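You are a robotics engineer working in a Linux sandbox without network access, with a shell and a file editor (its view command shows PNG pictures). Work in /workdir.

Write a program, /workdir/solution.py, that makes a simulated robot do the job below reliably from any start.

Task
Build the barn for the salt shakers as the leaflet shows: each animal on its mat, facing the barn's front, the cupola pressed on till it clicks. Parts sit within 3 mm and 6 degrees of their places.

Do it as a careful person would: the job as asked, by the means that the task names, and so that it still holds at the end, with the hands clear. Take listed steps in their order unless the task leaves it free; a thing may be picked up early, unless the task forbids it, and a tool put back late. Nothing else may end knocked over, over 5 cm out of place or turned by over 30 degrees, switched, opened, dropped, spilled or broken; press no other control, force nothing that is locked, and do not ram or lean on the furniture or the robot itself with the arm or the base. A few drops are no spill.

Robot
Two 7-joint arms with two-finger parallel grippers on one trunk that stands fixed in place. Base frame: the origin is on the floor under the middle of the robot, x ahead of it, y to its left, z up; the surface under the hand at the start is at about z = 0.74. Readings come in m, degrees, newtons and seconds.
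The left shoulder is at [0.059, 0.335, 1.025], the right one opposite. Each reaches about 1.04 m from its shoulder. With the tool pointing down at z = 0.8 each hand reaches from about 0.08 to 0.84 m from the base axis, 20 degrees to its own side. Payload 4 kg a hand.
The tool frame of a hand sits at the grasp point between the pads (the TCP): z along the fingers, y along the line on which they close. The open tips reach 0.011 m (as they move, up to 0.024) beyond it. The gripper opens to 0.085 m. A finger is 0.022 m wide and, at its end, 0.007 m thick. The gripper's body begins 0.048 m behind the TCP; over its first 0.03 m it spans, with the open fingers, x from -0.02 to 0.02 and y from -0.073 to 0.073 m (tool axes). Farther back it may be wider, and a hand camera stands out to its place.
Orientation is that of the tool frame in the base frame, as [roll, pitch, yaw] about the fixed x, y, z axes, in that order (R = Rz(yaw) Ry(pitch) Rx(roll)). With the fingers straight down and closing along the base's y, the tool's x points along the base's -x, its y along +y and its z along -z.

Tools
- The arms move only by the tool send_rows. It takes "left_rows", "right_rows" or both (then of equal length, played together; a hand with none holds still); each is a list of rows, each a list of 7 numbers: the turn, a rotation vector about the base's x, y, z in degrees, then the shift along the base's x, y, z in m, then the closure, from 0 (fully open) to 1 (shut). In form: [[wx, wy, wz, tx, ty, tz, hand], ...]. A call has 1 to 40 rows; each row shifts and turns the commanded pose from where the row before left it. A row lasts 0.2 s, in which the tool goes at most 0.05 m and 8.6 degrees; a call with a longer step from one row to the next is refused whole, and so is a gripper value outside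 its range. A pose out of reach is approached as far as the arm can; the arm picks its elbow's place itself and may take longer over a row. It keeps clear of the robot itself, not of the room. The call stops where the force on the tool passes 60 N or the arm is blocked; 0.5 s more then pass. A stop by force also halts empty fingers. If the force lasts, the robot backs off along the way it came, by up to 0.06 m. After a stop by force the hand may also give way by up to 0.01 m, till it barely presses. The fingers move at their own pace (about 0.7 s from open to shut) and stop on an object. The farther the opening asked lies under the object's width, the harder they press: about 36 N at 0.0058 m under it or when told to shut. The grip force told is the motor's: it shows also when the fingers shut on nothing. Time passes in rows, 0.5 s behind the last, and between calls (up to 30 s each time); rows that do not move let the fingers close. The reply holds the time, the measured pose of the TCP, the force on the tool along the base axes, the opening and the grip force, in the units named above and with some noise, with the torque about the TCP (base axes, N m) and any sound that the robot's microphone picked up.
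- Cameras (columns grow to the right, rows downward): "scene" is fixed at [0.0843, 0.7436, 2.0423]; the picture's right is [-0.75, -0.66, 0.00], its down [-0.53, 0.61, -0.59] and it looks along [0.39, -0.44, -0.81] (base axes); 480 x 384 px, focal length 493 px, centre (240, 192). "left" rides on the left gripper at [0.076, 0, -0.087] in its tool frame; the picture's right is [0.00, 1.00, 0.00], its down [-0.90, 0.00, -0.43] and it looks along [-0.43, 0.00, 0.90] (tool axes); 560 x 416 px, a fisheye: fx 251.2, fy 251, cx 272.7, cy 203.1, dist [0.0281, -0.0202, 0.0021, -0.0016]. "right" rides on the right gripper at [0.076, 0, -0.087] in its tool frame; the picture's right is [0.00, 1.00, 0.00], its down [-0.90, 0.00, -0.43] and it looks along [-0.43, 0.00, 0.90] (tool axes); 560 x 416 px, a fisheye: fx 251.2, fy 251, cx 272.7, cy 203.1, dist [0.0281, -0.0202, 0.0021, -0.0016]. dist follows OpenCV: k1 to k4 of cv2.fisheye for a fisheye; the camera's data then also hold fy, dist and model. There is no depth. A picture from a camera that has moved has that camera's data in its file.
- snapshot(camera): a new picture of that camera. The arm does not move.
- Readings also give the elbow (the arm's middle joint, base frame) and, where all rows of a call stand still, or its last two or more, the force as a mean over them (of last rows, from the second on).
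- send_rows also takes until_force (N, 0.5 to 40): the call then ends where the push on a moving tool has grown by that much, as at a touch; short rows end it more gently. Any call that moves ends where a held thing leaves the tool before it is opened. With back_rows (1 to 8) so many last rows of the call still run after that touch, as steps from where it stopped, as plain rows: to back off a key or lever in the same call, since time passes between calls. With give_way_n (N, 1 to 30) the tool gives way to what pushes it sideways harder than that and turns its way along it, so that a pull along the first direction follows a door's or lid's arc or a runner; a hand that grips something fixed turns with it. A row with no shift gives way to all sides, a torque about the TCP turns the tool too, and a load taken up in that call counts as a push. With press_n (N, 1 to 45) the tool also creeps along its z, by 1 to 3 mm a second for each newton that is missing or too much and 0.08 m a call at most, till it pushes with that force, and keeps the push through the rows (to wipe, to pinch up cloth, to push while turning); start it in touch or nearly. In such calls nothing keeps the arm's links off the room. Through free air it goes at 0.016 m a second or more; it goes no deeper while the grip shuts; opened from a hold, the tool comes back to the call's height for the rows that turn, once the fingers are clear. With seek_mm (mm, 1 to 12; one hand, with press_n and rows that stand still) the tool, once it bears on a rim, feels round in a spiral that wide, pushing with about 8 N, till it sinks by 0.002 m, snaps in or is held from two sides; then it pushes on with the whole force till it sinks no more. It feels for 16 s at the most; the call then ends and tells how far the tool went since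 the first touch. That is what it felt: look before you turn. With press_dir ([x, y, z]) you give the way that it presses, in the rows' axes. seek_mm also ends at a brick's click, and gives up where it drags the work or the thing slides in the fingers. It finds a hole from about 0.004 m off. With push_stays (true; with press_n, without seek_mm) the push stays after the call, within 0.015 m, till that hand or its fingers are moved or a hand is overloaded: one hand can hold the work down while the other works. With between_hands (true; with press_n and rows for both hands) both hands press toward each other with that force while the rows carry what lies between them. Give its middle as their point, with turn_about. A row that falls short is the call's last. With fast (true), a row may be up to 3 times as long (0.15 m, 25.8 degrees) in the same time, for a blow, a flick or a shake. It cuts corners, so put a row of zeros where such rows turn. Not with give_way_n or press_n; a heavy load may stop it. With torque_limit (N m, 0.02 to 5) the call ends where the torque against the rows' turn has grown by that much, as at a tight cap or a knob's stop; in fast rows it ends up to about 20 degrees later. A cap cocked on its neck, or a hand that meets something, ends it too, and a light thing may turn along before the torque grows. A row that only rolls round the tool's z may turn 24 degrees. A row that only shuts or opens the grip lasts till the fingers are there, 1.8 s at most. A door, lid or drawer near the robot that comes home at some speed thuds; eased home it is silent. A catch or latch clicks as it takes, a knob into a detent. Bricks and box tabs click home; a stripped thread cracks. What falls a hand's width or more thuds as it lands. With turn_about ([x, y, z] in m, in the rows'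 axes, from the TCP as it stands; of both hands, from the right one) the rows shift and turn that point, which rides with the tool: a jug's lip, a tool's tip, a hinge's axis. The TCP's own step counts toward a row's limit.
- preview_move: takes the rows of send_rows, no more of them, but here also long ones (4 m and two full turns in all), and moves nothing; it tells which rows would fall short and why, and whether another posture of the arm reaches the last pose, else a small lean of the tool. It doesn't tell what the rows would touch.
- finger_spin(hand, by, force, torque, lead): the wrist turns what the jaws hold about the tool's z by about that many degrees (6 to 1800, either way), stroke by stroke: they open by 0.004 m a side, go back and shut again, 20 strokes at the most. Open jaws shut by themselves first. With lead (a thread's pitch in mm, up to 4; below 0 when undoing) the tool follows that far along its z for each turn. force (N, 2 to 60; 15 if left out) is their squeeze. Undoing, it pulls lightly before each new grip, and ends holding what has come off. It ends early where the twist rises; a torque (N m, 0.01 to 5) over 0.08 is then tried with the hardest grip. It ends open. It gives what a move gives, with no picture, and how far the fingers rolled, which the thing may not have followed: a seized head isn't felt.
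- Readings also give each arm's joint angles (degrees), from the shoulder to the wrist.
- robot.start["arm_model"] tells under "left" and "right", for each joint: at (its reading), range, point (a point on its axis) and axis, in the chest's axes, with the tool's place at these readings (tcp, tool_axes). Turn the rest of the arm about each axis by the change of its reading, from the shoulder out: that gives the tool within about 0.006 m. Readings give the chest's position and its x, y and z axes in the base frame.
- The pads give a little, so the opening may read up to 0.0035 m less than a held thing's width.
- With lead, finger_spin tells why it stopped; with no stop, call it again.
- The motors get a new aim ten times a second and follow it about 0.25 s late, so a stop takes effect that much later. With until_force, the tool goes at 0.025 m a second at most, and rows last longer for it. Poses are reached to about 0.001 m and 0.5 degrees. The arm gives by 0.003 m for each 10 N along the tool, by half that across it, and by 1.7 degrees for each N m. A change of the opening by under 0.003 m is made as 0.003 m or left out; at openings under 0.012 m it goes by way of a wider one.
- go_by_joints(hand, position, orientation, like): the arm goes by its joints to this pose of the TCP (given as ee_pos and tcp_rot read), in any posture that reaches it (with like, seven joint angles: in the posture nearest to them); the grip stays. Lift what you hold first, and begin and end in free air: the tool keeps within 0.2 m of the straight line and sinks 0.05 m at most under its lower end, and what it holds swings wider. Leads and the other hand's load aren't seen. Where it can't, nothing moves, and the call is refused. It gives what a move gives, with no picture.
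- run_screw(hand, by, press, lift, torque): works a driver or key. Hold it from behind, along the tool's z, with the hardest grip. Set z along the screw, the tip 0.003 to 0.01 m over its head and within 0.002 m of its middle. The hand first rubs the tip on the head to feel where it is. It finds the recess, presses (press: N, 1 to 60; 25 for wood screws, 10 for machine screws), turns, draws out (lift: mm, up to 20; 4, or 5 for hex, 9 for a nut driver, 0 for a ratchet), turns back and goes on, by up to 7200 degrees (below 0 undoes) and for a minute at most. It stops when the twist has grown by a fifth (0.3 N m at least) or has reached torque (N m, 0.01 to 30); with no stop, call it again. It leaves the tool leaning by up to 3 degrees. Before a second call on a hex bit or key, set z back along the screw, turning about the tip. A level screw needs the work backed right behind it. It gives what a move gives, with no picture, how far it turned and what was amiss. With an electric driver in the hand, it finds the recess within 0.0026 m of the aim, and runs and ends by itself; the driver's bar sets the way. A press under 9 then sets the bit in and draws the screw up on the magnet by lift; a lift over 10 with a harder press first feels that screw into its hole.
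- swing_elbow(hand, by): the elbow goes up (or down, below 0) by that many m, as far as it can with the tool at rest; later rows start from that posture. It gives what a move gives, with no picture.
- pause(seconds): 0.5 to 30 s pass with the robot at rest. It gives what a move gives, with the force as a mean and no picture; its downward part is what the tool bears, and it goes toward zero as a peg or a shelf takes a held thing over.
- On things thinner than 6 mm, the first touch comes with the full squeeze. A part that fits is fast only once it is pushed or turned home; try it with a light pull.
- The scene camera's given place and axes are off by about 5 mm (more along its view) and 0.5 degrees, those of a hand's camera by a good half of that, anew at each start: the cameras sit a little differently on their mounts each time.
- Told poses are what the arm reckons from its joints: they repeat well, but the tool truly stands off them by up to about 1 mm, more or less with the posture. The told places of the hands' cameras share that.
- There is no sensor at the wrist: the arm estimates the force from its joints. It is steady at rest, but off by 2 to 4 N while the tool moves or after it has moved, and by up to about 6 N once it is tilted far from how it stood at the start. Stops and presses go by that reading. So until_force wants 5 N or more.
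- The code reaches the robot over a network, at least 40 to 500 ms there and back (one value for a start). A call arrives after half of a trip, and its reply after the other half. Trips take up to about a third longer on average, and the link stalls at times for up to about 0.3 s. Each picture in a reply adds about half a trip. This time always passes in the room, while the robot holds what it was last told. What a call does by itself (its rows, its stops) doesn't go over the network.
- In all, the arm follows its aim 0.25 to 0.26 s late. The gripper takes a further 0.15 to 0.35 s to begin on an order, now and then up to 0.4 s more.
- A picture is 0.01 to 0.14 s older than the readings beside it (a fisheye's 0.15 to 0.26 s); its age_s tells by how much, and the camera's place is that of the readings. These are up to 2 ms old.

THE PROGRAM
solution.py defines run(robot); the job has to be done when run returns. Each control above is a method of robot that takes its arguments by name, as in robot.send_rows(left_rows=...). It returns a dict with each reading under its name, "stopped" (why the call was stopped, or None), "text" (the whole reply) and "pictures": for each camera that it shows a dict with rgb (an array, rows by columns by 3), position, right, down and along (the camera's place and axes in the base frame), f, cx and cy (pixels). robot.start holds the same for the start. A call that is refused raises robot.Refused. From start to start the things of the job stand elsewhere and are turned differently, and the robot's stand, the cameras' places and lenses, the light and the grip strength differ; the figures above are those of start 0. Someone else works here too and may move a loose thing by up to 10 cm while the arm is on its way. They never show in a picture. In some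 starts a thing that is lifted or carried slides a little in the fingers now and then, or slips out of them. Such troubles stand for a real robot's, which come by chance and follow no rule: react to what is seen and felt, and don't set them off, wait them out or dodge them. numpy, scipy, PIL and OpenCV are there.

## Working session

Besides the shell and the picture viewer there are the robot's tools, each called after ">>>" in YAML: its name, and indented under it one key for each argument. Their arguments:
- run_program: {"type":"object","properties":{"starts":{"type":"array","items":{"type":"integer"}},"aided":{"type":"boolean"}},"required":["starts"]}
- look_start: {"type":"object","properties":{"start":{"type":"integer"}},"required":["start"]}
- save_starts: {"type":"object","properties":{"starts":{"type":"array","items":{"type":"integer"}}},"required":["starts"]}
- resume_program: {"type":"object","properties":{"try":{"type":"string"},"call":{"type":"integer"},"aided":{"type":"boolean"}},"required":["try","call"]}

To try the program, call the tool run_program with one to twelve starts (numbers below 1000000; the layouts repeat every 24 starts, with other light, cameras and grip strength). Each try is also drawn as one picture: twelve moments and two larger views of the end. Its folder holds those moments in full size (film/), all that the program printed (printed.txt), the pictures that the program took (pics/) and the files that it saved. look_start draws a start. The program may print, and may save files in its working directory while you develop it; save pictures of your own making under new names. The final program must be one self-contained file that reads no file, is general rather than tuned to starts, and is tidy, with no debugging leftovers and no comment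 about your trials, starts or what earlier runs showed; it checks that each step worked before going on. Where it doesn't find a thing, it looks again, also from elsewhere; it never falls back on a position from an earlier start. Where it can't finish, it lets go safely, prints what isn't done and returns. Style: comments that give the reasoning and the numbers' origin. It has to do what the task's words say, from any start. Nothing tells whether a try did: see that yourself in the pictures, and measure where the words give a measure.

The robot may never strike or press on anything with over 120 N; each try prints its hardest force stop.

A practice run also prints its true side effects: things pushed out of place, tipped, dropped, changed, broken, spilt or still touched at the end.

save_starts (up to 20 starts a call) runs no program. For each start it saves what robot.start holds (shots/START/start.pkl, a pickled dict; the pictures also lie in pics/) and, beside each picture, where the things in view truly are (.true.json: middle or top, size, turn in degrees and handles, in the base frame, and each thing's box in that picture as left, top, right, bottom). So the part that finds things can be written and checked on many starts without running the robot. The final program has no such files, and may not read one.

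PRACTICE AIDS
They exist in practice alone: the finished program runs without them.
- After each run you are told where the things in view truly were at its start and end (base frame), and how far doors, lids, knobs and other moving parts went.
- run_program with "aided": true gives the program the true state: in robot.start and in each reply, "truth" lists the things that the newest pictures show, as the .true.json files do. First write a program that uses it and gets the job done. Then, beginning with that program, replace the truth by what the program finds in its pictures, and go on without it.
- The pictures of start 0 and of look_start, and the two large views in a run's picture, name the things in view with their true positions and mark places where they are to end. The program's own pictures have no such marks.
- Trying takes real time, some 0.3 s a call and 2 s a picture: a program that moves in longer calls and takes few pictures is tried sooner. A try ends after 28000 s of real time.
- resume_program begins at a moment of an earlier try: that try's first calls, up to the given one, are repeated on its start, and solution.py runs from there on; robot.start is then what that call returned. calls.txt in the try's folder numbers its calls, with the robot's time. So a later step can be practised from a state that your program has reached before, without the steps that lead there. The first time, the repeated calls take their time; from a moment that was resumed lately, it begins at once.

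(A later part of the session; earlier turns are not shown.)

>>> run_program:
  starts: [44,45,50,49,55,56,59,61,62,64,66,67]
  aided: true

```text
start 44: the program ran to its end; ended at 1357 s after 543 calls; force stops 0; side effects: none; picture: runs/022_start44/film.png
truly, at the start (base frame, m): barn base middle [0.703, -0.052, 0.75], turned -1.0 degrees; back wall middle [0.66, 0.273, 0.796], turned -99.0 degrees; end wall middle [0.571, 0.344, 0.8], turned -99.0 degrees; end wall middle [0.553, 0.235, 0.8], turned -99.0 degrees; stall divider middle [0.521, 0.352, 0.776], turned -99.0 degrees; stall divider middle [0.503, 0.243, 0.776], turned -99.0 degrees; stall gate middle [0.479, 0.402, 0.765], turned -99.0 degrees; stall gate middle [0.463, 0.306, 0.765], turned -99.0 degrees; stall gate middle [0.447, 0.209, 0.765], turned -99.0 degrees; barn gable middle [0.611, 0.281, 0.805], turned -99.0 degrees; loft rail middle [0.414, 0.314, 0.762], turned -99.0 degrees; loft floor middle [0.554, -0.293, 0.76], turned -98.0 degrees; barn roof middle [0.779, -0.387, 0.819], turned -67.0 degrees; weather vane middle [0.734, 0.085, 0.745], turned -42.0 degrees; farm cow shaker middle [0.504, -0.008, 0.77], turned -94.0 degrees; farm pig shaker middle [0.464, 0.093, 0.759], turned -77.0 degrees
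truly, at the end (base frame, m): barn base middle [0.648, -0.04, 0.75], turned -60.0 degrees; end wall middle [0.59, 0.071, 0.804], turned 30.0 degrees; end wall middle [0.715, -0.145, 0.804], turned -150.0 degrees; stall gate middle [0.574, 0.012, 0.769], turned -60.0 degrees; stall gate middle [0.614, -0.059, 0.769], turned -60.0 degrees; stall gate middle [0.656, -0.131, 0.769], turned -60.0 degrees; loft floor middle [0.653, -0.037, 0.87], turned -60.0 degrees; barn roof middle [0.653, -0.037, 0.931], turned -60.0 degrees; weather vane middle [0.653, -0.038, 1.044], turned -61.0 degrees; cupola middle [0.653, -0.037, 1.019], turned -12.0 degrees; parts holder middle [0.537, 0.294, 0.748], turned -100.0 degrees
Setback with the loft: the loft is not where it was.
The barn is built.
calls 543 t 1357 cpu 211

start 45: the program ran to its end; ended at 1424 s after 559 calls; force stops 0; side effects: none; picture: runs/022_start45/film.png
truly, at the start (base frame, m): barn base middle [0.621, -0.02, 0.75], turned -13.0 degrees; back wall middle [0.554, 0.332, 0.796], turned -92.0 degrees; end wall middle [0.456, 0.39, 0.8], turned -92.0 degrees; end wall middle [0.453, 0.28, 0.8], turned -92.0 degrees; stall divider middle [0.406, 0.391, 0.776], turned -92.0 degrees; stall divider middle [0.403, 0.281, 0.776], turned -92.0 degrees; stall gate middle [0.357, 0.436, 0.765], turned -92.0 degrees; stall gate middle [0.354, 0.338, 0.765], turned -92.0 degrees; stall gate middle [0.352, 0.24, 0.765], turned -92.0 degrees; barn gable middle [0.504, 0.334, 0.805], turned -92.0 degrees; loft rail middle [0.304, 0.339, 0.762], turned -92.0 degrees; loft floor middle [0.451, -0.39, 0.76], turned -91.0 degrees; barn roof middle [0.644, -0.357, 0.819], turned 81.0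 degrees; weather vane middle [0.321, 0.028, 0.745], turned 72.0 degrees; farm cow shaker middle [0.443, 0.153, 0.77], turned -34.0 degrees; farm pig shaker middle [0.394, 0.074, 0.759], turned 7.0 degrees
truly, at the end (base frame, m): barn base middle [0.551, -0.026, 0.75], turned -90.0 degrees; back wall middle [0.598, -0.025, 0.8], turned -90.0 degrees; end wall middle [0.556, 0.099, 0.804], turned 180.0 degrees; end wall middle [0.555, -0.15, 0.804], turned 180.0 degrees; stall divider middle [0.556, 0.016, 0.78], turned 180.0 degrees; stall divider middle [0.556, -0.067, 0.78], turned 180.0 degrees; stall gate middle [0.512, 0.058, 0.769], turned -90.0 degrees; stall gate middle [0.512, -0.025, 0.769], turned -90.0 degrees; stall gate middle [0.511, -0.108, 0.769], turned -90.0 degrees; barn gable middle [0.595, -0.025, 0.911], turned -90.0 degrees; loft rail middle [0.519, -0.024, 0.868], turned -90.0 degrees; loft floor middle [0.556, -0.025, 0.87], turned -90.0 degrees; barn roof middle [0.556, -0.025, 0.931], turned 90.0 degrees; weather vane middle [0.556, -0.025, 1.044], turned -90.0 degrees; farm cow shaker middle [0.55, 0.06, 0.79], turned -86.0 degrees; farm pig shaker middle [0.553, -0.025, 0.779], turned -91.0 degrees
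Setback with the base: the fingers did not get down beside the base.
Setback with the cow: the cow is not quite in its place.
Setback with the owl: the owl has slipped out of the fingers.
Setback with the owl: the owl has shifted in the fingers.
solution.py:678: RuntimeWarning: invalid value encountered in divide
  gain = np.clip(both / drawn2, 0, 1.5)
The barn is built.
calls 559 t 1424 cpu 243

start 50: the program ran to its end; ended at 1640 s after 599 calls; force stops 0; side effects: none; picture: runs/022_start50/film.png
truly, at the start (base frame, m): barn base middle [0.797, -0.108, 0.75], turned -37.0 degrees; back wall middle [0.677, 0.271, 0.796], turned -91.0 degrees; end wall middle [0.578, 0.328, 0.8], turned -91.0 degrees; end wall middle [0.575, 0.218, 0.8], turned -91.0 degrees; stall divider middle [0.528, 0.329, 0.776], turned -91.0 degrees; stall divider middle [0.525, 0.219, 0.776], turned -91.0 degrees; stall gate middle [0.479, 0.373, 0.765], turned -91.0 degrees; stall gate middle [0.477, 0.275, 0.765], turned -91.0 degrees; stall gate middle [0.474, 0.177, 0.765], turned -91.0 degrees; barn gable middle [0.627, 0.272, 0.805], turned -91.0 degrees; loft rail middle [0.427, 0.277, 0.762], turned -91.0 degrees; loft floor middle [0.551, -0.373, 0.76], turned -91.0 degrees; barn roof middle [0.843, -0.346, 0.819], turned 161.0 degrees; farm cow shaker middle [0.514, -0.091, 0.77], turned 156.0 degrees; farm pig shaker middle [0.521, -0.011, 0.759], turned -59.0 degrees; farm rabbit shaker middle [0.432, -0.37, 0.776], turned -49.0 degrees
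truly, at the end (base frame, m): barn base middle [0.59, -0.04, 0.75], turned -90.0 degrees; back wall middle [0.637, -0.04, 0.8], turned -90.0 degrees; end wall middle [0.596, 0.084, 0.804], turned 180.0 degrees; end wall middle [0.596, -0.165, 0.804], turned 180.0 degrees; stall divider middle [0.596, 0.001, 0.78], turned 180.0 degrees; stall divider middle [0.596, -0.081, 0.78], turned 0.0 degrees; stall gate middle [0.552, 0.044, 0.769], turned -90.0 degrees; stall gate middle [0.551, -0.04, 0.769], turned -90.0 degrees; stall gate middle [0.551, -0.123, 0.769], turned -90.0 degrees; loft rail middle [0.558, -0.04, 0.868], turned -90.0 degrees; loft floor middle [0.596, -0.04, 0.87], turned -90.0 degrees; barn roof middle [0.596, -0.04, 0.931], turned -90.0 degrees; weather vane middle [0.596, -0.041, 1.044], turned -91.0 degrees; farm cow shaker middle [0.59, 0.042, 0.79], turned -91.0 degrees; farm pig shaker middle [0.592, -0.04, 0.779], turned -90.0 degrees; farm rabbit shaker middle [0.594, -0.123, 0.796], turned -90.0 degrees
Setback with the rabbit: the rabbit is not quite in its place.
Setback with the vane: the vane is not where it was.
Setback with the vane: the vane has slipped out of the fingers.
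The barn is built.
calls 599 t 1640 cpu 294

start 49: the program ran to its end; ended at 2578 s after 787 calls; force stops 0; side effects: none; picture: runs/022_start49/film.png
truly, at the start (base frame, m): barn base middle [0.812, 0.0, 0.75], turned -22.0 degrees; back wall middle [0.76, 0.336, 0.796], turned -84.0 degrees; end wall middle [0.655, 0.38, 0.8], turned -84.0 degrees; end wall middle [0.667, 0.27, 0.8], turned -84.0 degrees; stall divider middle [0.605, 0.374, 0.776], turned -84.0 degrees; stall divider middle [0.617, 0.265, 0.776], turned -84.0 degrees; stall gate middle [0.551, 0.411, 0.765], turned -84.0 degrees; stall gate middle [0.561, 0.314, 0.765], turned -84.0 degrees; stall gate middle [0.572, 0.216, 0.765], turned -84.0 degrees; barn gable middle [0.711, 0.331, 0.805], turned -84.0 degrees; loft rail middle [0.512, 0.308, 0.762], turned -84.0 degrees; loft floor middle [0.642, -0.285, 0.76], turned -92.0 degrees; barn roof middle [0.866, -0.293, 0.819], turned 73.0 degrees; weather vane middle [0.441, 0.187, 0.745], turned 92.0 degrees; farm cow shaker middle [0.603, 0.065, 0.77], turned 90.0 degrees; farm pig shaker middle [0.505, 0.048, 0.759], turned -114.0 degrees
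truly, at the end (base frame, m): barn base middle [0.57, -0.01, 0.75], turned -120.0 degrees; back wall middle [0.61, -0.034, 0.8], turned -120.0 degrees; end wall middle [0.636, 0.096, 0.804], turned 150.0 degrees; end wall middle [0.512, -0.12, 0.804], turned 150.0 degrees; stall divider middle [0.594, 0.023, 0.78], turned 150.0 degrees; stall divider middle [0.553, -0.049, 0.78], turned 150.0 degrees; stall gate middle [0.577, 0.081, 0.769], turned -120.0 degrees; stall gate middle [0.536, 0.009, 0.769], turned -120.0 degrees; stall gate middle [0.494, -0.063, 0.769], turned -119.0 degrees; barn gable middle [0.607, -0.031, 0.911], turned -120.0 degrees; loft rail middle [0.54, 0.008, 0.868], turned -120.0 degrees; loft floor middle [0.574, -0.012, 0.87], turned 60.0 degrees; barn roof middle [0.866, -0.293, 0.819], turned 73.0 degrees; weather vane middle [0.441, 0.187, 0.745], turned 92.0 degrees; farm cow shaker middle [0.612, 0.063, 0.79], turned -118.0 degrees; farm pig shaker middle [0.57, -0.01, 0.779], turned -120.0 degrees
Setback with the middle gate: the middle gate has slipped out of the fingers.
Setback with the roof: the hen has been pushed out of its place.
Setback with the hen: the hen has slipped out of the fingers.
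Setback with the hen: the right hand stays 191 mm and 131 degrees off its aim.
Setback with the hen: the hen let the fingers close to 0 mm, not to 16.
Setback with the hen: the right hand stays 191 mm and 131 degrees off its aim.
Setback with the hen: the right hand stays 398 mm and 76 degrees off its aim.
Setback with the hen: the hen let the fingers close to 0 mm, not to 16.
Setback with the hen: the right hand stays 189 mm and 132 degrees off its aim.
Setback with the hen: the hen let the fingers close to 0 mm, not to 16.
Setback with the hen: the right hand stays 190 mm and 131 degrees off its aim.
Setback with the hen: the hen is not where it was.
Setback with the hen: the right hand stays 190 mm and 131 degrees off its aim.
Setback with the hen: the right hand stays 389 mm and 73 degrees off its aim.
Setback with the hen: the hen let the fingers close to 0 mm, not to 16.
Setback with the hen: the right hand stays 191 mm and 131 degrees off its aim.
Setback with the hen: the hen is not where it was.
Setback with the hen: the right hand stays 190 mm and 131 degrees off its aim.
Setback with the hen: the right hand stays 350 mm and 66 degrees off its aim.
Setback with the hen: the right hand stays 431 mm and 81 degrees off its aim.
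Setback with the hen: the hen let the fingers close to 0 mm, not to 16.
Setback with the hen: the right hand stays 190 mm and 131 degrees off its aim.
Not done: the hen, the roof, the cupola, the vane, the cupola's click.
calls 787 t 2578 cpu 918

start 55: the program ran to its end; ended at 1530 s after 522 calls; force stops 0; side effects: none; picture: runs/022_start55/film.png
truly, at the start (base frame, m): barn base middle [0.717, 0.027, 0.75], turned 97.0 degrees; back wall middle [0.718, 0.345, 0.796], turned -91.0 degrees; end wall middle [0.619, 0.402, 0.8], turned -91.0 degrees; end wall middle [0.617, 0.292, 0.8], turned -91.0 degrees; stall divider middle [0.569, 0.403, 0.776], turned -91.0 degrees; stall divider middle [0.567, 0.293, 0.776], turned -91.0 degrees; stall gate middle [0.52, 0.446, 0.765], turned -91.0 degrees; stall gate middle [0.518, 0.348, 0.765], turned -91.0 degrees; stall gate middle [0.517, 0.25, 0.765], turned -91.0 degrees; barn gable middle [0.668, 0.346, 0.805], turned -91.0 degrees; loft rail middle [0.468, 0.349, 0.762], turned -91.0 degrees; loft floor middle [0.57, -0.294, 0.76], turned 93.0 degrees; barn roof middle [0.717, -0.29, 0.819], turned 86.0 degrees; weather vane middle [0.418, 0.165, 0.745], turned -170.0 degrees; farm cow shaker middle [0.445, 0.024, 0.77], turned -85.0 degrees; farm pig shaker middle [0.556, 0.133, 0.759], turned -89.0 degrees
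truly, at the end (base frame, m): barn base middle [0.57, 0.036, 0.75], turned -90.0 degrees; back wall middle [0.616, 0.035, 0.8], turned -90.0 degrees; end wall middle [0.575, 0.16, 0.804], turned 180.0 degrees; end wall middle [0.575, -0.089, 0.804], turned 0.0 degrees; stall divider middle [0.575, 0.077, 0.78], turned -180.0 degrees; stall divider middle [0.575, -0.006, 0.78], turned 180.0 degrees; stall gate middle [0.531, 0.119, 0.769], turned -90.0 degrees; stall gate middle [0.531, 0.035, 0.769], turned -90.0 degrees; stall gate middle [0.531, -0.047, 0.769], turned -90.0 degrees; loft rail middle [0.537, 0.034, 0.868], turned -90.0 degrees; loft floor middle [0.575, 0.035, 0.87], turned -90.0 degrees; barn roof middle [0.575, 0.035, 0.931], turned 90.0 degrees; weather vane middle [0.575, 0.034, 1.044], turned -89.0 degrees; cupola middle [0.575, 0.035, 1.019], turned -43.0 degrees; parts holder middle [0.593, 0.347, 0.748], turned -91.0 degrees
Setback with the base: the base is not where it was.
The barn is built.
calls 522 t 1530 cpu 197

start 56: the program ran to its end; ended at 1299 s after 479 calls; force stops 0; side effects: none; picture: runs/022_start56/film.png
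truly, at the start (base frame, m): barn base middle [0.561, 0.072, 0.75], turned -92.0 degrees; back wall middle [0.693, 0.423, 0.796], turned -102.0 degrees; end wall middle [0.607, 0.498, 0.8], turned -102.0 degrees; end wall middle [0.584, 0.39, 0.8], turned -102.0 degrees; stall divider middle [0.558, 0.508, 0.776], turned -102.0 degrees; stall divider middle [0.535, 0.4, 0.776], turned -102.0 degrees; stall gate middle [0.518, 0.56, 0.765], turned -102.0 degrees; stall gate middle [0.497, 0.464, 0.765], turned -102.0 degrees; stall gate middle [0.477, 0.368, 0.765], turned -102.0 degrees; barn gable middle [0.644, 0.433, 0.805], turned -102.0 degrees; loft rail middle [0.448, 0.475, 0.762], turned -102.0 degrees; loft floor middle [0.49, -0.24, 0.76], turned -90.0 degrees; barn roof middle [0.743, -0.275, 0.819], turned -32.0 degrees; weather vane middle [0.703, 0.065, 0.745], turned 47.0 degrees; farm cow shaker middle [0.436, 0.076, 0.77], turned 114.0 degrees; farm pig shaker middle [0.424, 0.165, 0.759], turned -146.0 degrees
truly, at the end (base frame, m): barn base middle [0.561, 0.072, 0.75], turned -92.0 degrees; back wall middle [0.607, 0.071, 0.8], turned -92.0 degrees; end wall middle [0.57, 0.197, 0.804], turned 178.0 degrees; end wall middle [0.561, -0.053, 0.804], turned -2.0 degrees; stall divider middle [0.568, 0.114, 0.78], turned 178.0 degrees; stall divider middle [0.564, 0.03, 0.78], turned 178.0 degrees; stall gate middle [0.525, 0.157, 0.769], turned -92.0 degrees; stall gate middle [0.522, 0.073, 0.769], turned -92.0 degrees; stall gate middle [0.518, -0.009, 0.769], turned -92.0 degrees; barn gable middle [0.604, 0.07, 0.911], turned -93.0 degrees; loft rail middle [0.527, 0.073, 0.868], turned -92.0 degrees; loft floor middle [0.566, 0.072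, 0.87], turned 88.0 degrees; barn roof middle [0.566, 0.072, 0.931], turned -92.0 degrees; weather vane middle [0.566, 0.071, 1.044], turned -92.0 degrees; farm cow shaker middle [0.564, 0.156, 0.79], turned -93.0 degrees; farm pig shaker middle [0.562, 0.072, 0.779], turned -93.0 degrees
Setback with the cow: the cow is not quite in its place.
The barn is built.
calls 479 t 1299 cpu 195

start 59: the program ran to its end; ended at 1275 s after 508 calls; force stops 0; side effects: none; picture: runs/022_start59/film.png
truly, at the start (base frame, m): barn base middle [0.667, -0.066, 0.75], turned 3.0 degrees; back wall middle [0.662, 0.3, 0.796], turned -88.0 degrees; end wall middle [0.561, 0.353, 0.8], turned -88.0 degrees; end wall middle [0.564, 0.243, 0.8], turned -88.0 degrees; stall divider middle [0.511, 0.351, 0.776], turned -88.0 degrees; stall divider middle [0.514, 0.241, 0.776], turned -88.0 degrees; stall gate middle [0.46, 0.393, 0.765], turned -88.0 degrees; stall gate middle [0.462, 0.295, 0.765], turned -88.0 degrees; stall gate middle [0.465, 0.197, 0.765], turned -88.0 degrees; barn gable middle [0.612, 0.299, 0.805], turned -88.0 degrees; loft rail middle [0.412, 0.293, 0.762], turned -88.0 degrees; loft floor middle [0.5, -0.377, 0.76], turned -92.0 degrees; barn roof middle [0.671, -0.283, 0.819], turned -105.0 degrees; weather vane middle [0.339, 0.371, 0.745], turned 24.0 degrees; farm cow shaker middle [0.431, -0.01, 0.77], turned -116.0 degrees; farm pig shaker middle [0.525, 0.066, 0.759], turned -61.0 degrees
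truly, at the end (base frame, m): barn base middle [0.549, -0.026, 0.75], turned -90.0 degrees; back wall middle [0.596, -0.026, 0.8], turned -90.0 degrees; end wall middle [0.555, 0.099, 0.804], turned -180.0 degrees; end wall middle [0.555, -0.15, 0.804], turned -180.0 degrees; stall divider middle [0.554, 0.015, 0.78], turned 0.0 degrees; stall divider middle [0.555, -0.068, 0.78], turned -180.0 degrees; stall gate middle [0.511, 0.057, 0.769], turned -90.0 degrees; stall gate middle [0.51, -0.026, 0.769], turned -90.0 degrees; stall gate middle [0.51, -0.11, 0.769], turned -90.0 degrees; barn gable middle [0.593, -0.026, 0.911], turned -90.0 degrees; loft rail middle [0.518, -0.026, 0.868], turned -90.0 degrees; loft floor middle [0.555, -0.025, 0.87], turned -90.0 degrees; barn roof middle [0.556, -0.025, 0.931], turned -90.0 degrees; weather vane middle [0.556, -0.026, 1.044], turned -90.0 degrees; farm cow shaker middle [0.549, 0.059, 0.79], turned -89.0 degrees; farm pig shaker middle [0.551, -0.025, 0.779], turned -90.0 degrees
The barn is built.
calls 508 t 1275 cpu 200

start 61: the program ran to its end; ended at 1429 s after 464 calls; force stops 0; side effects: none; picture: runs/022_start61/film.png
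truly, at the start (base frame, m): barn base middle [0.69, 0.06, 0.75], turned -176.0 degrees; back wall middle [0.662, 0.432, 0.796], turned -91.0 degrees; end wall middle [0.562, 0.489, 0.8], turned -91.0 degrees; end wall middle [0.561, 0.379, 0.8], turned -91.0 degrees; stall divider middle [0.512, 0.489, 0.776], turned -91.0 degrees; stall divider middle [0.511, 0.379, 0.776], turned -91.0 degrees; stall gate middle [0.463, 0.533, 0.765], turned -91.0 degrees; stall gate middle [0.462, 0.435, 0.765], turned -91.0 degrees; stall gate middle [0.461, 0.337, 0.765], turned -91.0 degrees; barn gable middle [0.612, 0.433, 0.805], turned -91.0 degrees; loft rail middle [0.412, 0.435, 0.762], turned -91.0 degrees; loft floor middle [0.527, -0.357, 0.76], turned 90.0 degrees; barn roof middle [0.792, -0.31, 0.819], turned 164.0 degrees; weather vane middle [0.469, 0.113, 0.745], turned 26.0 degrees; farm cow shaker middle [0.423, 0.043, 0.77], turned -88.0 degrees; farm pig shaker middle [0.504, 0.187, 0.759], turned -69.0 degrees
truly, at the end (base frame, m): barn base middle [0.57, 0.003, 0.75], turned -100.0 degrees; back wall middle [0.616, -0.005, 0.8], turned -100.0 degrees; end wall middle [0.597, 0.125, 0.804], turned 170.0 degrees; end wall middle [0.553, -0.121, 0.804], turned -10.0 degrees; stall divider middle [0.583, 0.043, 0.78], turned 170.0 degrees; stall divider middle [0.568, -0.039, 0.78], turned 170.0 degrees; stall gate middle [0.463, 0.533, 0.765], turned -91.0 degrees; stall gate middle [0.462, 0.435, 0.765], turned -91.0 degrees; stall gate middle [0.461, 0.337, 0.765], turned -91.0 degrees; barn gable middle [0.612, 0.433, 0.805], turned -91.0 degrees; loft rail middle [0.412, 0.435, 0.762], turned -91.0 degrees; loft floor middle [0.527, -0.357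, 0.76], turned 90.0 degrees; barn roof middle [0.792, -0.31, 0.819], turned 164.0 degrees; weather vane middle [0.469, 0.113, 0.745], turned 26.0 degrees; farm cow shaker middle [0.585, 0.086, 0.79], turned -101.0 degrees; farm pig shaker middle [0.572, 0.002, 0.779], turned -97.0 degrees
Setback with the right gate: the right gate has no grasp that takes it to its place.
Setback with the right gate: the right gate has no grasp that takes it to its place.
Setback with the right gate: the right gate has no grasp that takes it to its place.
Setback with the right gate: the right gate has no grasp that takes it to its place.
Setback with the right gate: the right gate has no grasp that takes it to its place.
Setback with the right gate: the right gate has no grasp that takes it to its place.
Setback with the right gate: the right gate has no grasp that takes it to its place.
Setback with the right gate: the right gate has no grasp that takes it to its place.
Setback with the right gate: the right gate has no grasp that takes it to its place.
Setback with the right gate: the right gate has no grasp that takes it to its place.
Setback with the right gate: the right gate has no grasp that takes it to its place.
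Setback with the right gate: the right gate has no grasp that takes it to its place.
Setback with the right gate: the right gate has no grasp that takes it to its place.
Setback with the right gate: the right gate has no grasp that takes it to its place.
Setback with the right gate: the right gate has no grasp that takes it to its place.
Setback with the right gate: the right gate has no grasp that takes it to its place.
Setback with the right gate: the right gate has no grasp that takes it to its place.
Setback with the right gate: the right gate has no grasp that takes it to its place.
Setback with the right gate: the right gate has no grasp that takes it to its place.
Setback with the right gate: the right gate has no grasp that takes it to its place.
Not done: the right gate, the middle gate, the left gate, the loft, the gable, the hen, the owl, the rail, the roof, the cupola, the vane, the cupola's click.
calls 464 t 1429 cpu 210

start 62: the program ran to its end; ended at 1369 s after 542 calls; force stops 0; side effects: none; picture: runs/022_start62/film.png
truly, at the start (base frame, m): barn base middle [0.746, -0.06, 0.75], turned -9.0 degrees; back wall middle [0.732, 0.311, 0.796], turned -86.0 degrees; end wall middle [0.628, 0.359, 0.8], turned -86.0 degrees; end wall middle [0.636, 0.249, 0.8], turned -86.0 degrees; stall divider middle [0.578, 0.355, 0.776], turned -86.0 degrees; stall divider middle [0.586, 0.246, 0.776], turned -86.0 degrees; stall gate middle [0.525, 0.395, 0.765], turned -86.0 degrees; stall gate middle [0.532, 0.297, 0.765], turned -86.0 degrees; stall gate middle [0.539, 0.199, 0.765], turned -86.0 degrees; barn gable middle [0.682, 0.308, 0.805], turned -86.0 degrees; loft rail middle [0.482, 0.294, 0.762], turned -86.0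 degrees; loft floor middle [0.61, -0.357, 0.76], turned -85.0 degrees; barn roof middle [0.898, -0.276, 0.819], turned 179.0 degrees; weather vane middle [0.51, 0.061, 0.745], turned 174.0 degrees; farm cow shaker middle [0.61, 0.076, 0.77], turned -64.0 degrees; farm pig shaker middle [0.482, -0.005, 0.759], turned -104.0 degrees
truly, at the end (base frame, m): barn base middle [0.61, -0.025, 0.75], turned -90.0 degrees; back wall middle [0.656, -0.026, 0.8], turned -90.0 degrees; end wall middle [0.615, 0.099, 0.804], turned 180.0 degrees; end wall middle [0.615, -0.15, 0.804], turned -180.0 degrees; stall divider middle [0.614, -0.066, 0.78], turned 0.0 degrees; stall gate middle [0.571, 0.058, 0.769], turned -90.0 degrees; stall gate middle [0.571, -0.025, 0.769], turned -90.0 degrees; stall gate middle [0.57, -0.108, 0.769], turned -90.0 degrees; loft rail middle [0.577, -0.025, 0.868], turned -90.0 degrees; loft floor middle [0.615, -0.025, 0.87], turned -90.0 degrees; barn roof middle [0.616, -0.026, 0.931], turned -90.0 degrees; weather vane middle [0.616, -0.026, 1.044], turned -90.0 degrees; farm rabbit shaker middle [0.613, -0.109, 0.796], turned -91.0 degrees; cupola middle [0.616, -0.026, 1.019], turned 86.0 degrees
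Setback with the rabbit: the rabbit is not quite in its place.
The barn is built.
calls 542 t 1369 cpu 205

start 64: the program ran to its end; ended at 1420 s after 501 calls; force stops 0; side effects: none; picture: runs/022_start64/film.png
truly, at the start (base frame, m): barn base middle [0.498, 0.05, 0.75], turned -91.0 degrees; back wall middle [0.616, 0.369, 0.796], turned -94.0 degrees; end wall middle [0.52, 0.431, 0.8], turned -94.0 degrees; end wall middle [0.512, 0.321, 0.8], turned -94.0 degrees; stall divider middle [0.47, 0.434, 0.776], turned -94.0 degrees; stall divider middle [0.462, 0.325, 0.776], turned -94.0 degrees; stall gate middle [0.423, 0.481, 0.765], turned -94.0 degrees; stall gate middle [0.416, 0.383, 0.765], turned -94.0 degrees; stall gate middle [0.409, 0.285, 0.765], turned -94.0 degrees; barn gable middle [0.566, 0.373, 0.805], turned -94.0 degrees; loft rail middle [0.366, 0.386, 0.762], turned -94.0 degrees; loft floor middle [0.432, -0.362, 0.76], turned 87.0 degrees; barn roof middle [0.628, -0.228, 0.819], turned -44.0 degrees; weather vane middle [0.622, 0.026, 0.745], turned 53.0 degrees; farm cow shaker middle [0.345, 0.053, 0.77], turned 82.0 degrees; farm pig shaker middle [0.365, 0.138, 0.759], turned 125.0 degrees
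truly, at the end (base frame, m): barn base middle [0.486, 0.053, 0.75], turned -100.0 degrees; back wall middle [0.532, 0.045, 0.8], turned -100.0 degrees; end wall middle [0.512, 0.175, 0.804], turned 170.0 degrees; end wall middle [0.47, -0.071, 0.804], turned -10.0 degrees; stall divider middle [0.498, 0.093, 0.78], turned 170.0 degrees; stall gate middle [0.462, 0.141, 0.769], turned -100.0 degrees; stall gate middle [0.448, 0.059, 0.769], turned -98.0 degrees; stall gate middle [0.434, -0.023, 0.769], turned -100.0 degrees; loft rail middle [0.454, 0.058, 0.868], turned -100.0 degrees; loft floor middle [0.492, 0.052, 0.87], turned -100.0 degrees; barn roof middle [0.492, 0.052, 0.931], turned 80.0 degrees; weather vane middle [0.492, 0.051, 1.044], turned -101.0 degrees; farm cow shaker middle [0.502, 0.134, 0.79], turned -100.0 degrees; farm pig shaker middle [0.488, 0.054, 0.779], turned -100.0 degrees; farm hen shaker middle [0.496, 0.092, 0.893], turned -100.0 degrees; cupola middle [0.492, 0.052, 1.019], turned 58.0 degrees
Setback with the rabbit: the rabbit is not where it was.
The barn is built.
calls 501 t 1420 cpu 197

start 66: the program ran to its end; ended at 1420 s after 528 calls; force stops 0; side effects: none; picture: runs/022_start66/film.png
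truly, at the start (base frame, m): barn base middle [0.739, -0.158, 0.75], turned -16.0 degrees; back wall middle [0.684, 0.226, 0.796], turned -87.0 degrees; end wall middle [0.581, 0.276, 0.8], turned -87.0 degrees; end wall middle [0.586, 0.166, 0.8], turned -87.0 degrees; stall divider middle [0.531, 0.274, 0.776], turned -87.0 degrees; stall divider middle [0.536, 0.164, 0.776], turned -87.0 degrees; stall gate middle [0.479, 0.314, 0.765], turned -87.0 degrees; stall gate middle [0.484, 0.217, 0.765], turned -87.0 degrees; stall gate middle [0.488, 0.119, 0.765], turned -87.0 degrees; barn gable middle [0.634, 0.224, 0.805], turned -87.0 degrees; loft rail middle [0.434, 0.214, 0.762], turned -87.0 degrees; loft floor middle [0.489, -0.397, 0.76], turned -89.0 degrees; barn roof middle [0.695, -0.402, 0.819], turned -35.0 degrees; weather vane middle [0.353, 0.219, 0.745], turned 2.0 degrees; farm cow shaker middle [0.52, -0.064, 0.77], turned -30.0 degrees; farm pig shaker middle [0.445, -0.04, 0.759], turned -87.0 degrees
truly, at the end (base frame, m): barn base middle [0.569, -0.086, 0.75], turned -90.0 degrees; back wall middle [0.615, -0.086, 0.8], turned -90.0 degrees; end wall middle [0.574, 0.039, 0.804], turned -180.0 degrees; end wall middle [0.574, -0.21, 0.804], turned -180.0 degrees; stall divider middle [0.574, -0.044, 0.78], turned 0.0 degrees; stall divider middle [0.574, -0.127, 0.78], turned 0.0 degrees; stall gate middle [0.529, -0.003, 0.769], turned -90.0 degrees; stall gate middle [0.53, -0.086, 0.769], turned -90.0 degrees; stall gate middle [0.53, -0.168, 0.769], turned -90.0 degrees; barn gable middle [0.613, -0.085, 0.911], turned -90.0 degrees; loft rail middle [0.537, -0.085, 0.868], turned -90.0 degrees; loft floor middle [0.575,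 -0.085, 0.87], turned -90.0 degrees; barn roof middle [0.574, -0.086, 0.931], turned -90.0 degrees; weather vane middle [0.575, -0.086, 1.044], turned -89.0 degrees; farm cow shaker middle [0.569, -0.002, 0.79], turned -90.0 degrees; farm pig shaker middle [0.569, -0.086, 0.779], turned -91.0 degrees
Setback with the vane: the base is not where it was.
The barn is built.
calls 528 t 1420 cpu 239

start 67: the program ran to its end; ended at 1709 s after 654 calls; force stops 0; side effects: none; picture: runs/022_start67/film.png
truly, at the start (base frame, m): barn base middle [0.816, -0.072, 0.75], turned 77.0 degrees; back wall middle [0.761, 0.27, 0.796], turned -116.0 degrees; end wall middle [0.695, 0.362, 0.8], turned -116.0 degrees; end wall middle [0.647, 0.263, 0.8], turned -116.0 degrees; stall divider middle [0.649, 0.384, 0.776], turned -116.0 degrees; stall divider middle [0.602, 0.285, 0.776], turned -116.0 degrees; stall gate middle [0.623, 0.444, 0.765], turned -116.0 degrees; stall gate middle [0.581, 0.356, 0.765], turned -116.0 degrees; stall gate middle [0.538, 0.267, 0.765], turned -116.0 degrees; barn gable middle [0.716, 0.291, 0.805], turned -116.0 degrees; loft rail middle [0.536, 0.377, 0.762], turned -116.0 degrees; loft floor middle [0.594, -0.362, 0.76], turned -87.0 degrees; barn roof middle [0.77, -0.386, 0.819], turned -84.0 degrees; weather vane middle [0.636, 0.068, 0.745], turned 95.0 degrees; farm cow shaker middle [0.462, 0.001, 0.77], turned -87.0 degrees; farm pig shaker middle [0.505, 0.079, 0.759], turned -18.0 degrees
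truly, at the end (base frame, m): barn base middle [0.611, -0.025, 0.75], turned -90.0 degrees; back wall middle [0.657, -0.024, 0.8], turned -90.0 degrees; end wall middle [0.616, -0.15, 0.804], turned -180.0 degrees; stall divider middle [0.616, 0.016, 0.78], turned 180.0 degrees; stall divider middle [0.616, -0.067, 0.78], turned -180.0 degrees; stall gate middle [0.571, 0.058, 0.769], turned -90.0 degrees; stall gate middle [0.571, -0.025, 0.769], turned -90.0 degrees; stall gate middle [0.572, -0.108, 0.769], turned -90.0 degrees; loft rail middle [0.579, -0.025, 0.868], turned -90.0 degrees; loft floor middle [0.616, -0.024, 0.87], turned -90.0 degrees; barn roof middle [0.616, -0.024, 0.931], turned -90.0 degrees; weather vane middle [0.468, 0.449, 0.745], turned -1.0 degrees; farm pig shaker middle [0.612, -0.024, 0.779], turned -89.0 degrees; farm rabbit shaker middle [0.615, -0.108, 0.796], turned -90.0 degrees; cupola middle [0.605, -0.25, 0.756], turned -82.0 degrees
Setback with the roof: the right hand stays 401 mm and 6 degrees off its aim.
Setback with the roof: the right hand stays 400 mm and 5 degrees off its aim.
Setback with the roof: the right hand stays 398 mm and 5 degrees off its aim.
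Setback with the roof: the right hand stays 397 mm and 5 degrees off its aim.
Setback with the roof: the roof had to be put down.
Setback with the roof: the right hand stays 362 mm and 5 degrees off its aim.
Setback with the cupola: the right hand stays 89 mm and 15 degrees off its aim.
Setback with the cupola: the right hand stays 265 mm and 72 degrees off its aim.
Setback with the cupola: the right hand stays 218 mm and 112 degrees off its aim.
Setback with the cupola: the right hand stays 216 mm and 112 degrees off its aim.
Setback with the cupola: the right hand stays 215 mm and 112 degrees off its aim.
Setback with the cupola: the right hand stays 214 mm and 112 degrees off its aim.
Setback with the cupola: the cupola had to be put down.
Setback with the cupola: the right hand stays 13 mm and 1 degrees off its aim.
Setback with the cupola: the right hand stays 8 mm and 5 degrees off its aim.
Setback with the cupola: the right hand stays 8 mm and 5 degrees off its aim.
Setback with the cupola: the right hand stays 8 mm and 5 degrees off its aim.
Setback with the cupola: the right hand stays 9 mm and 5 degrees off its aim.
Setback with the cupola: the cupola had to be put down.
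Setback with the cupola: the right hand stays 257 mm and 37 degrees off its aim.
Setback with the cupola: the right hand stays 87 mm and 115 degrees off its aim.
Setback with the cupola: the right hand stays 87 mm and 115 degrees off its aim.
Setback with the cupola: the right hand stays 88 mm and 115 degrees off its aim.
Setback with the cupola: the right hand stays 89 mm and 115 degrees off its aim.
Setback with the cupola: the cupola had to be put down.
Setback with the cupola: the right hand stays 35 mm and 19 degrees off its aim.
Not done: the cupola, the vane, the cupola's click.
calls 654 t 1708 cpu 241
```

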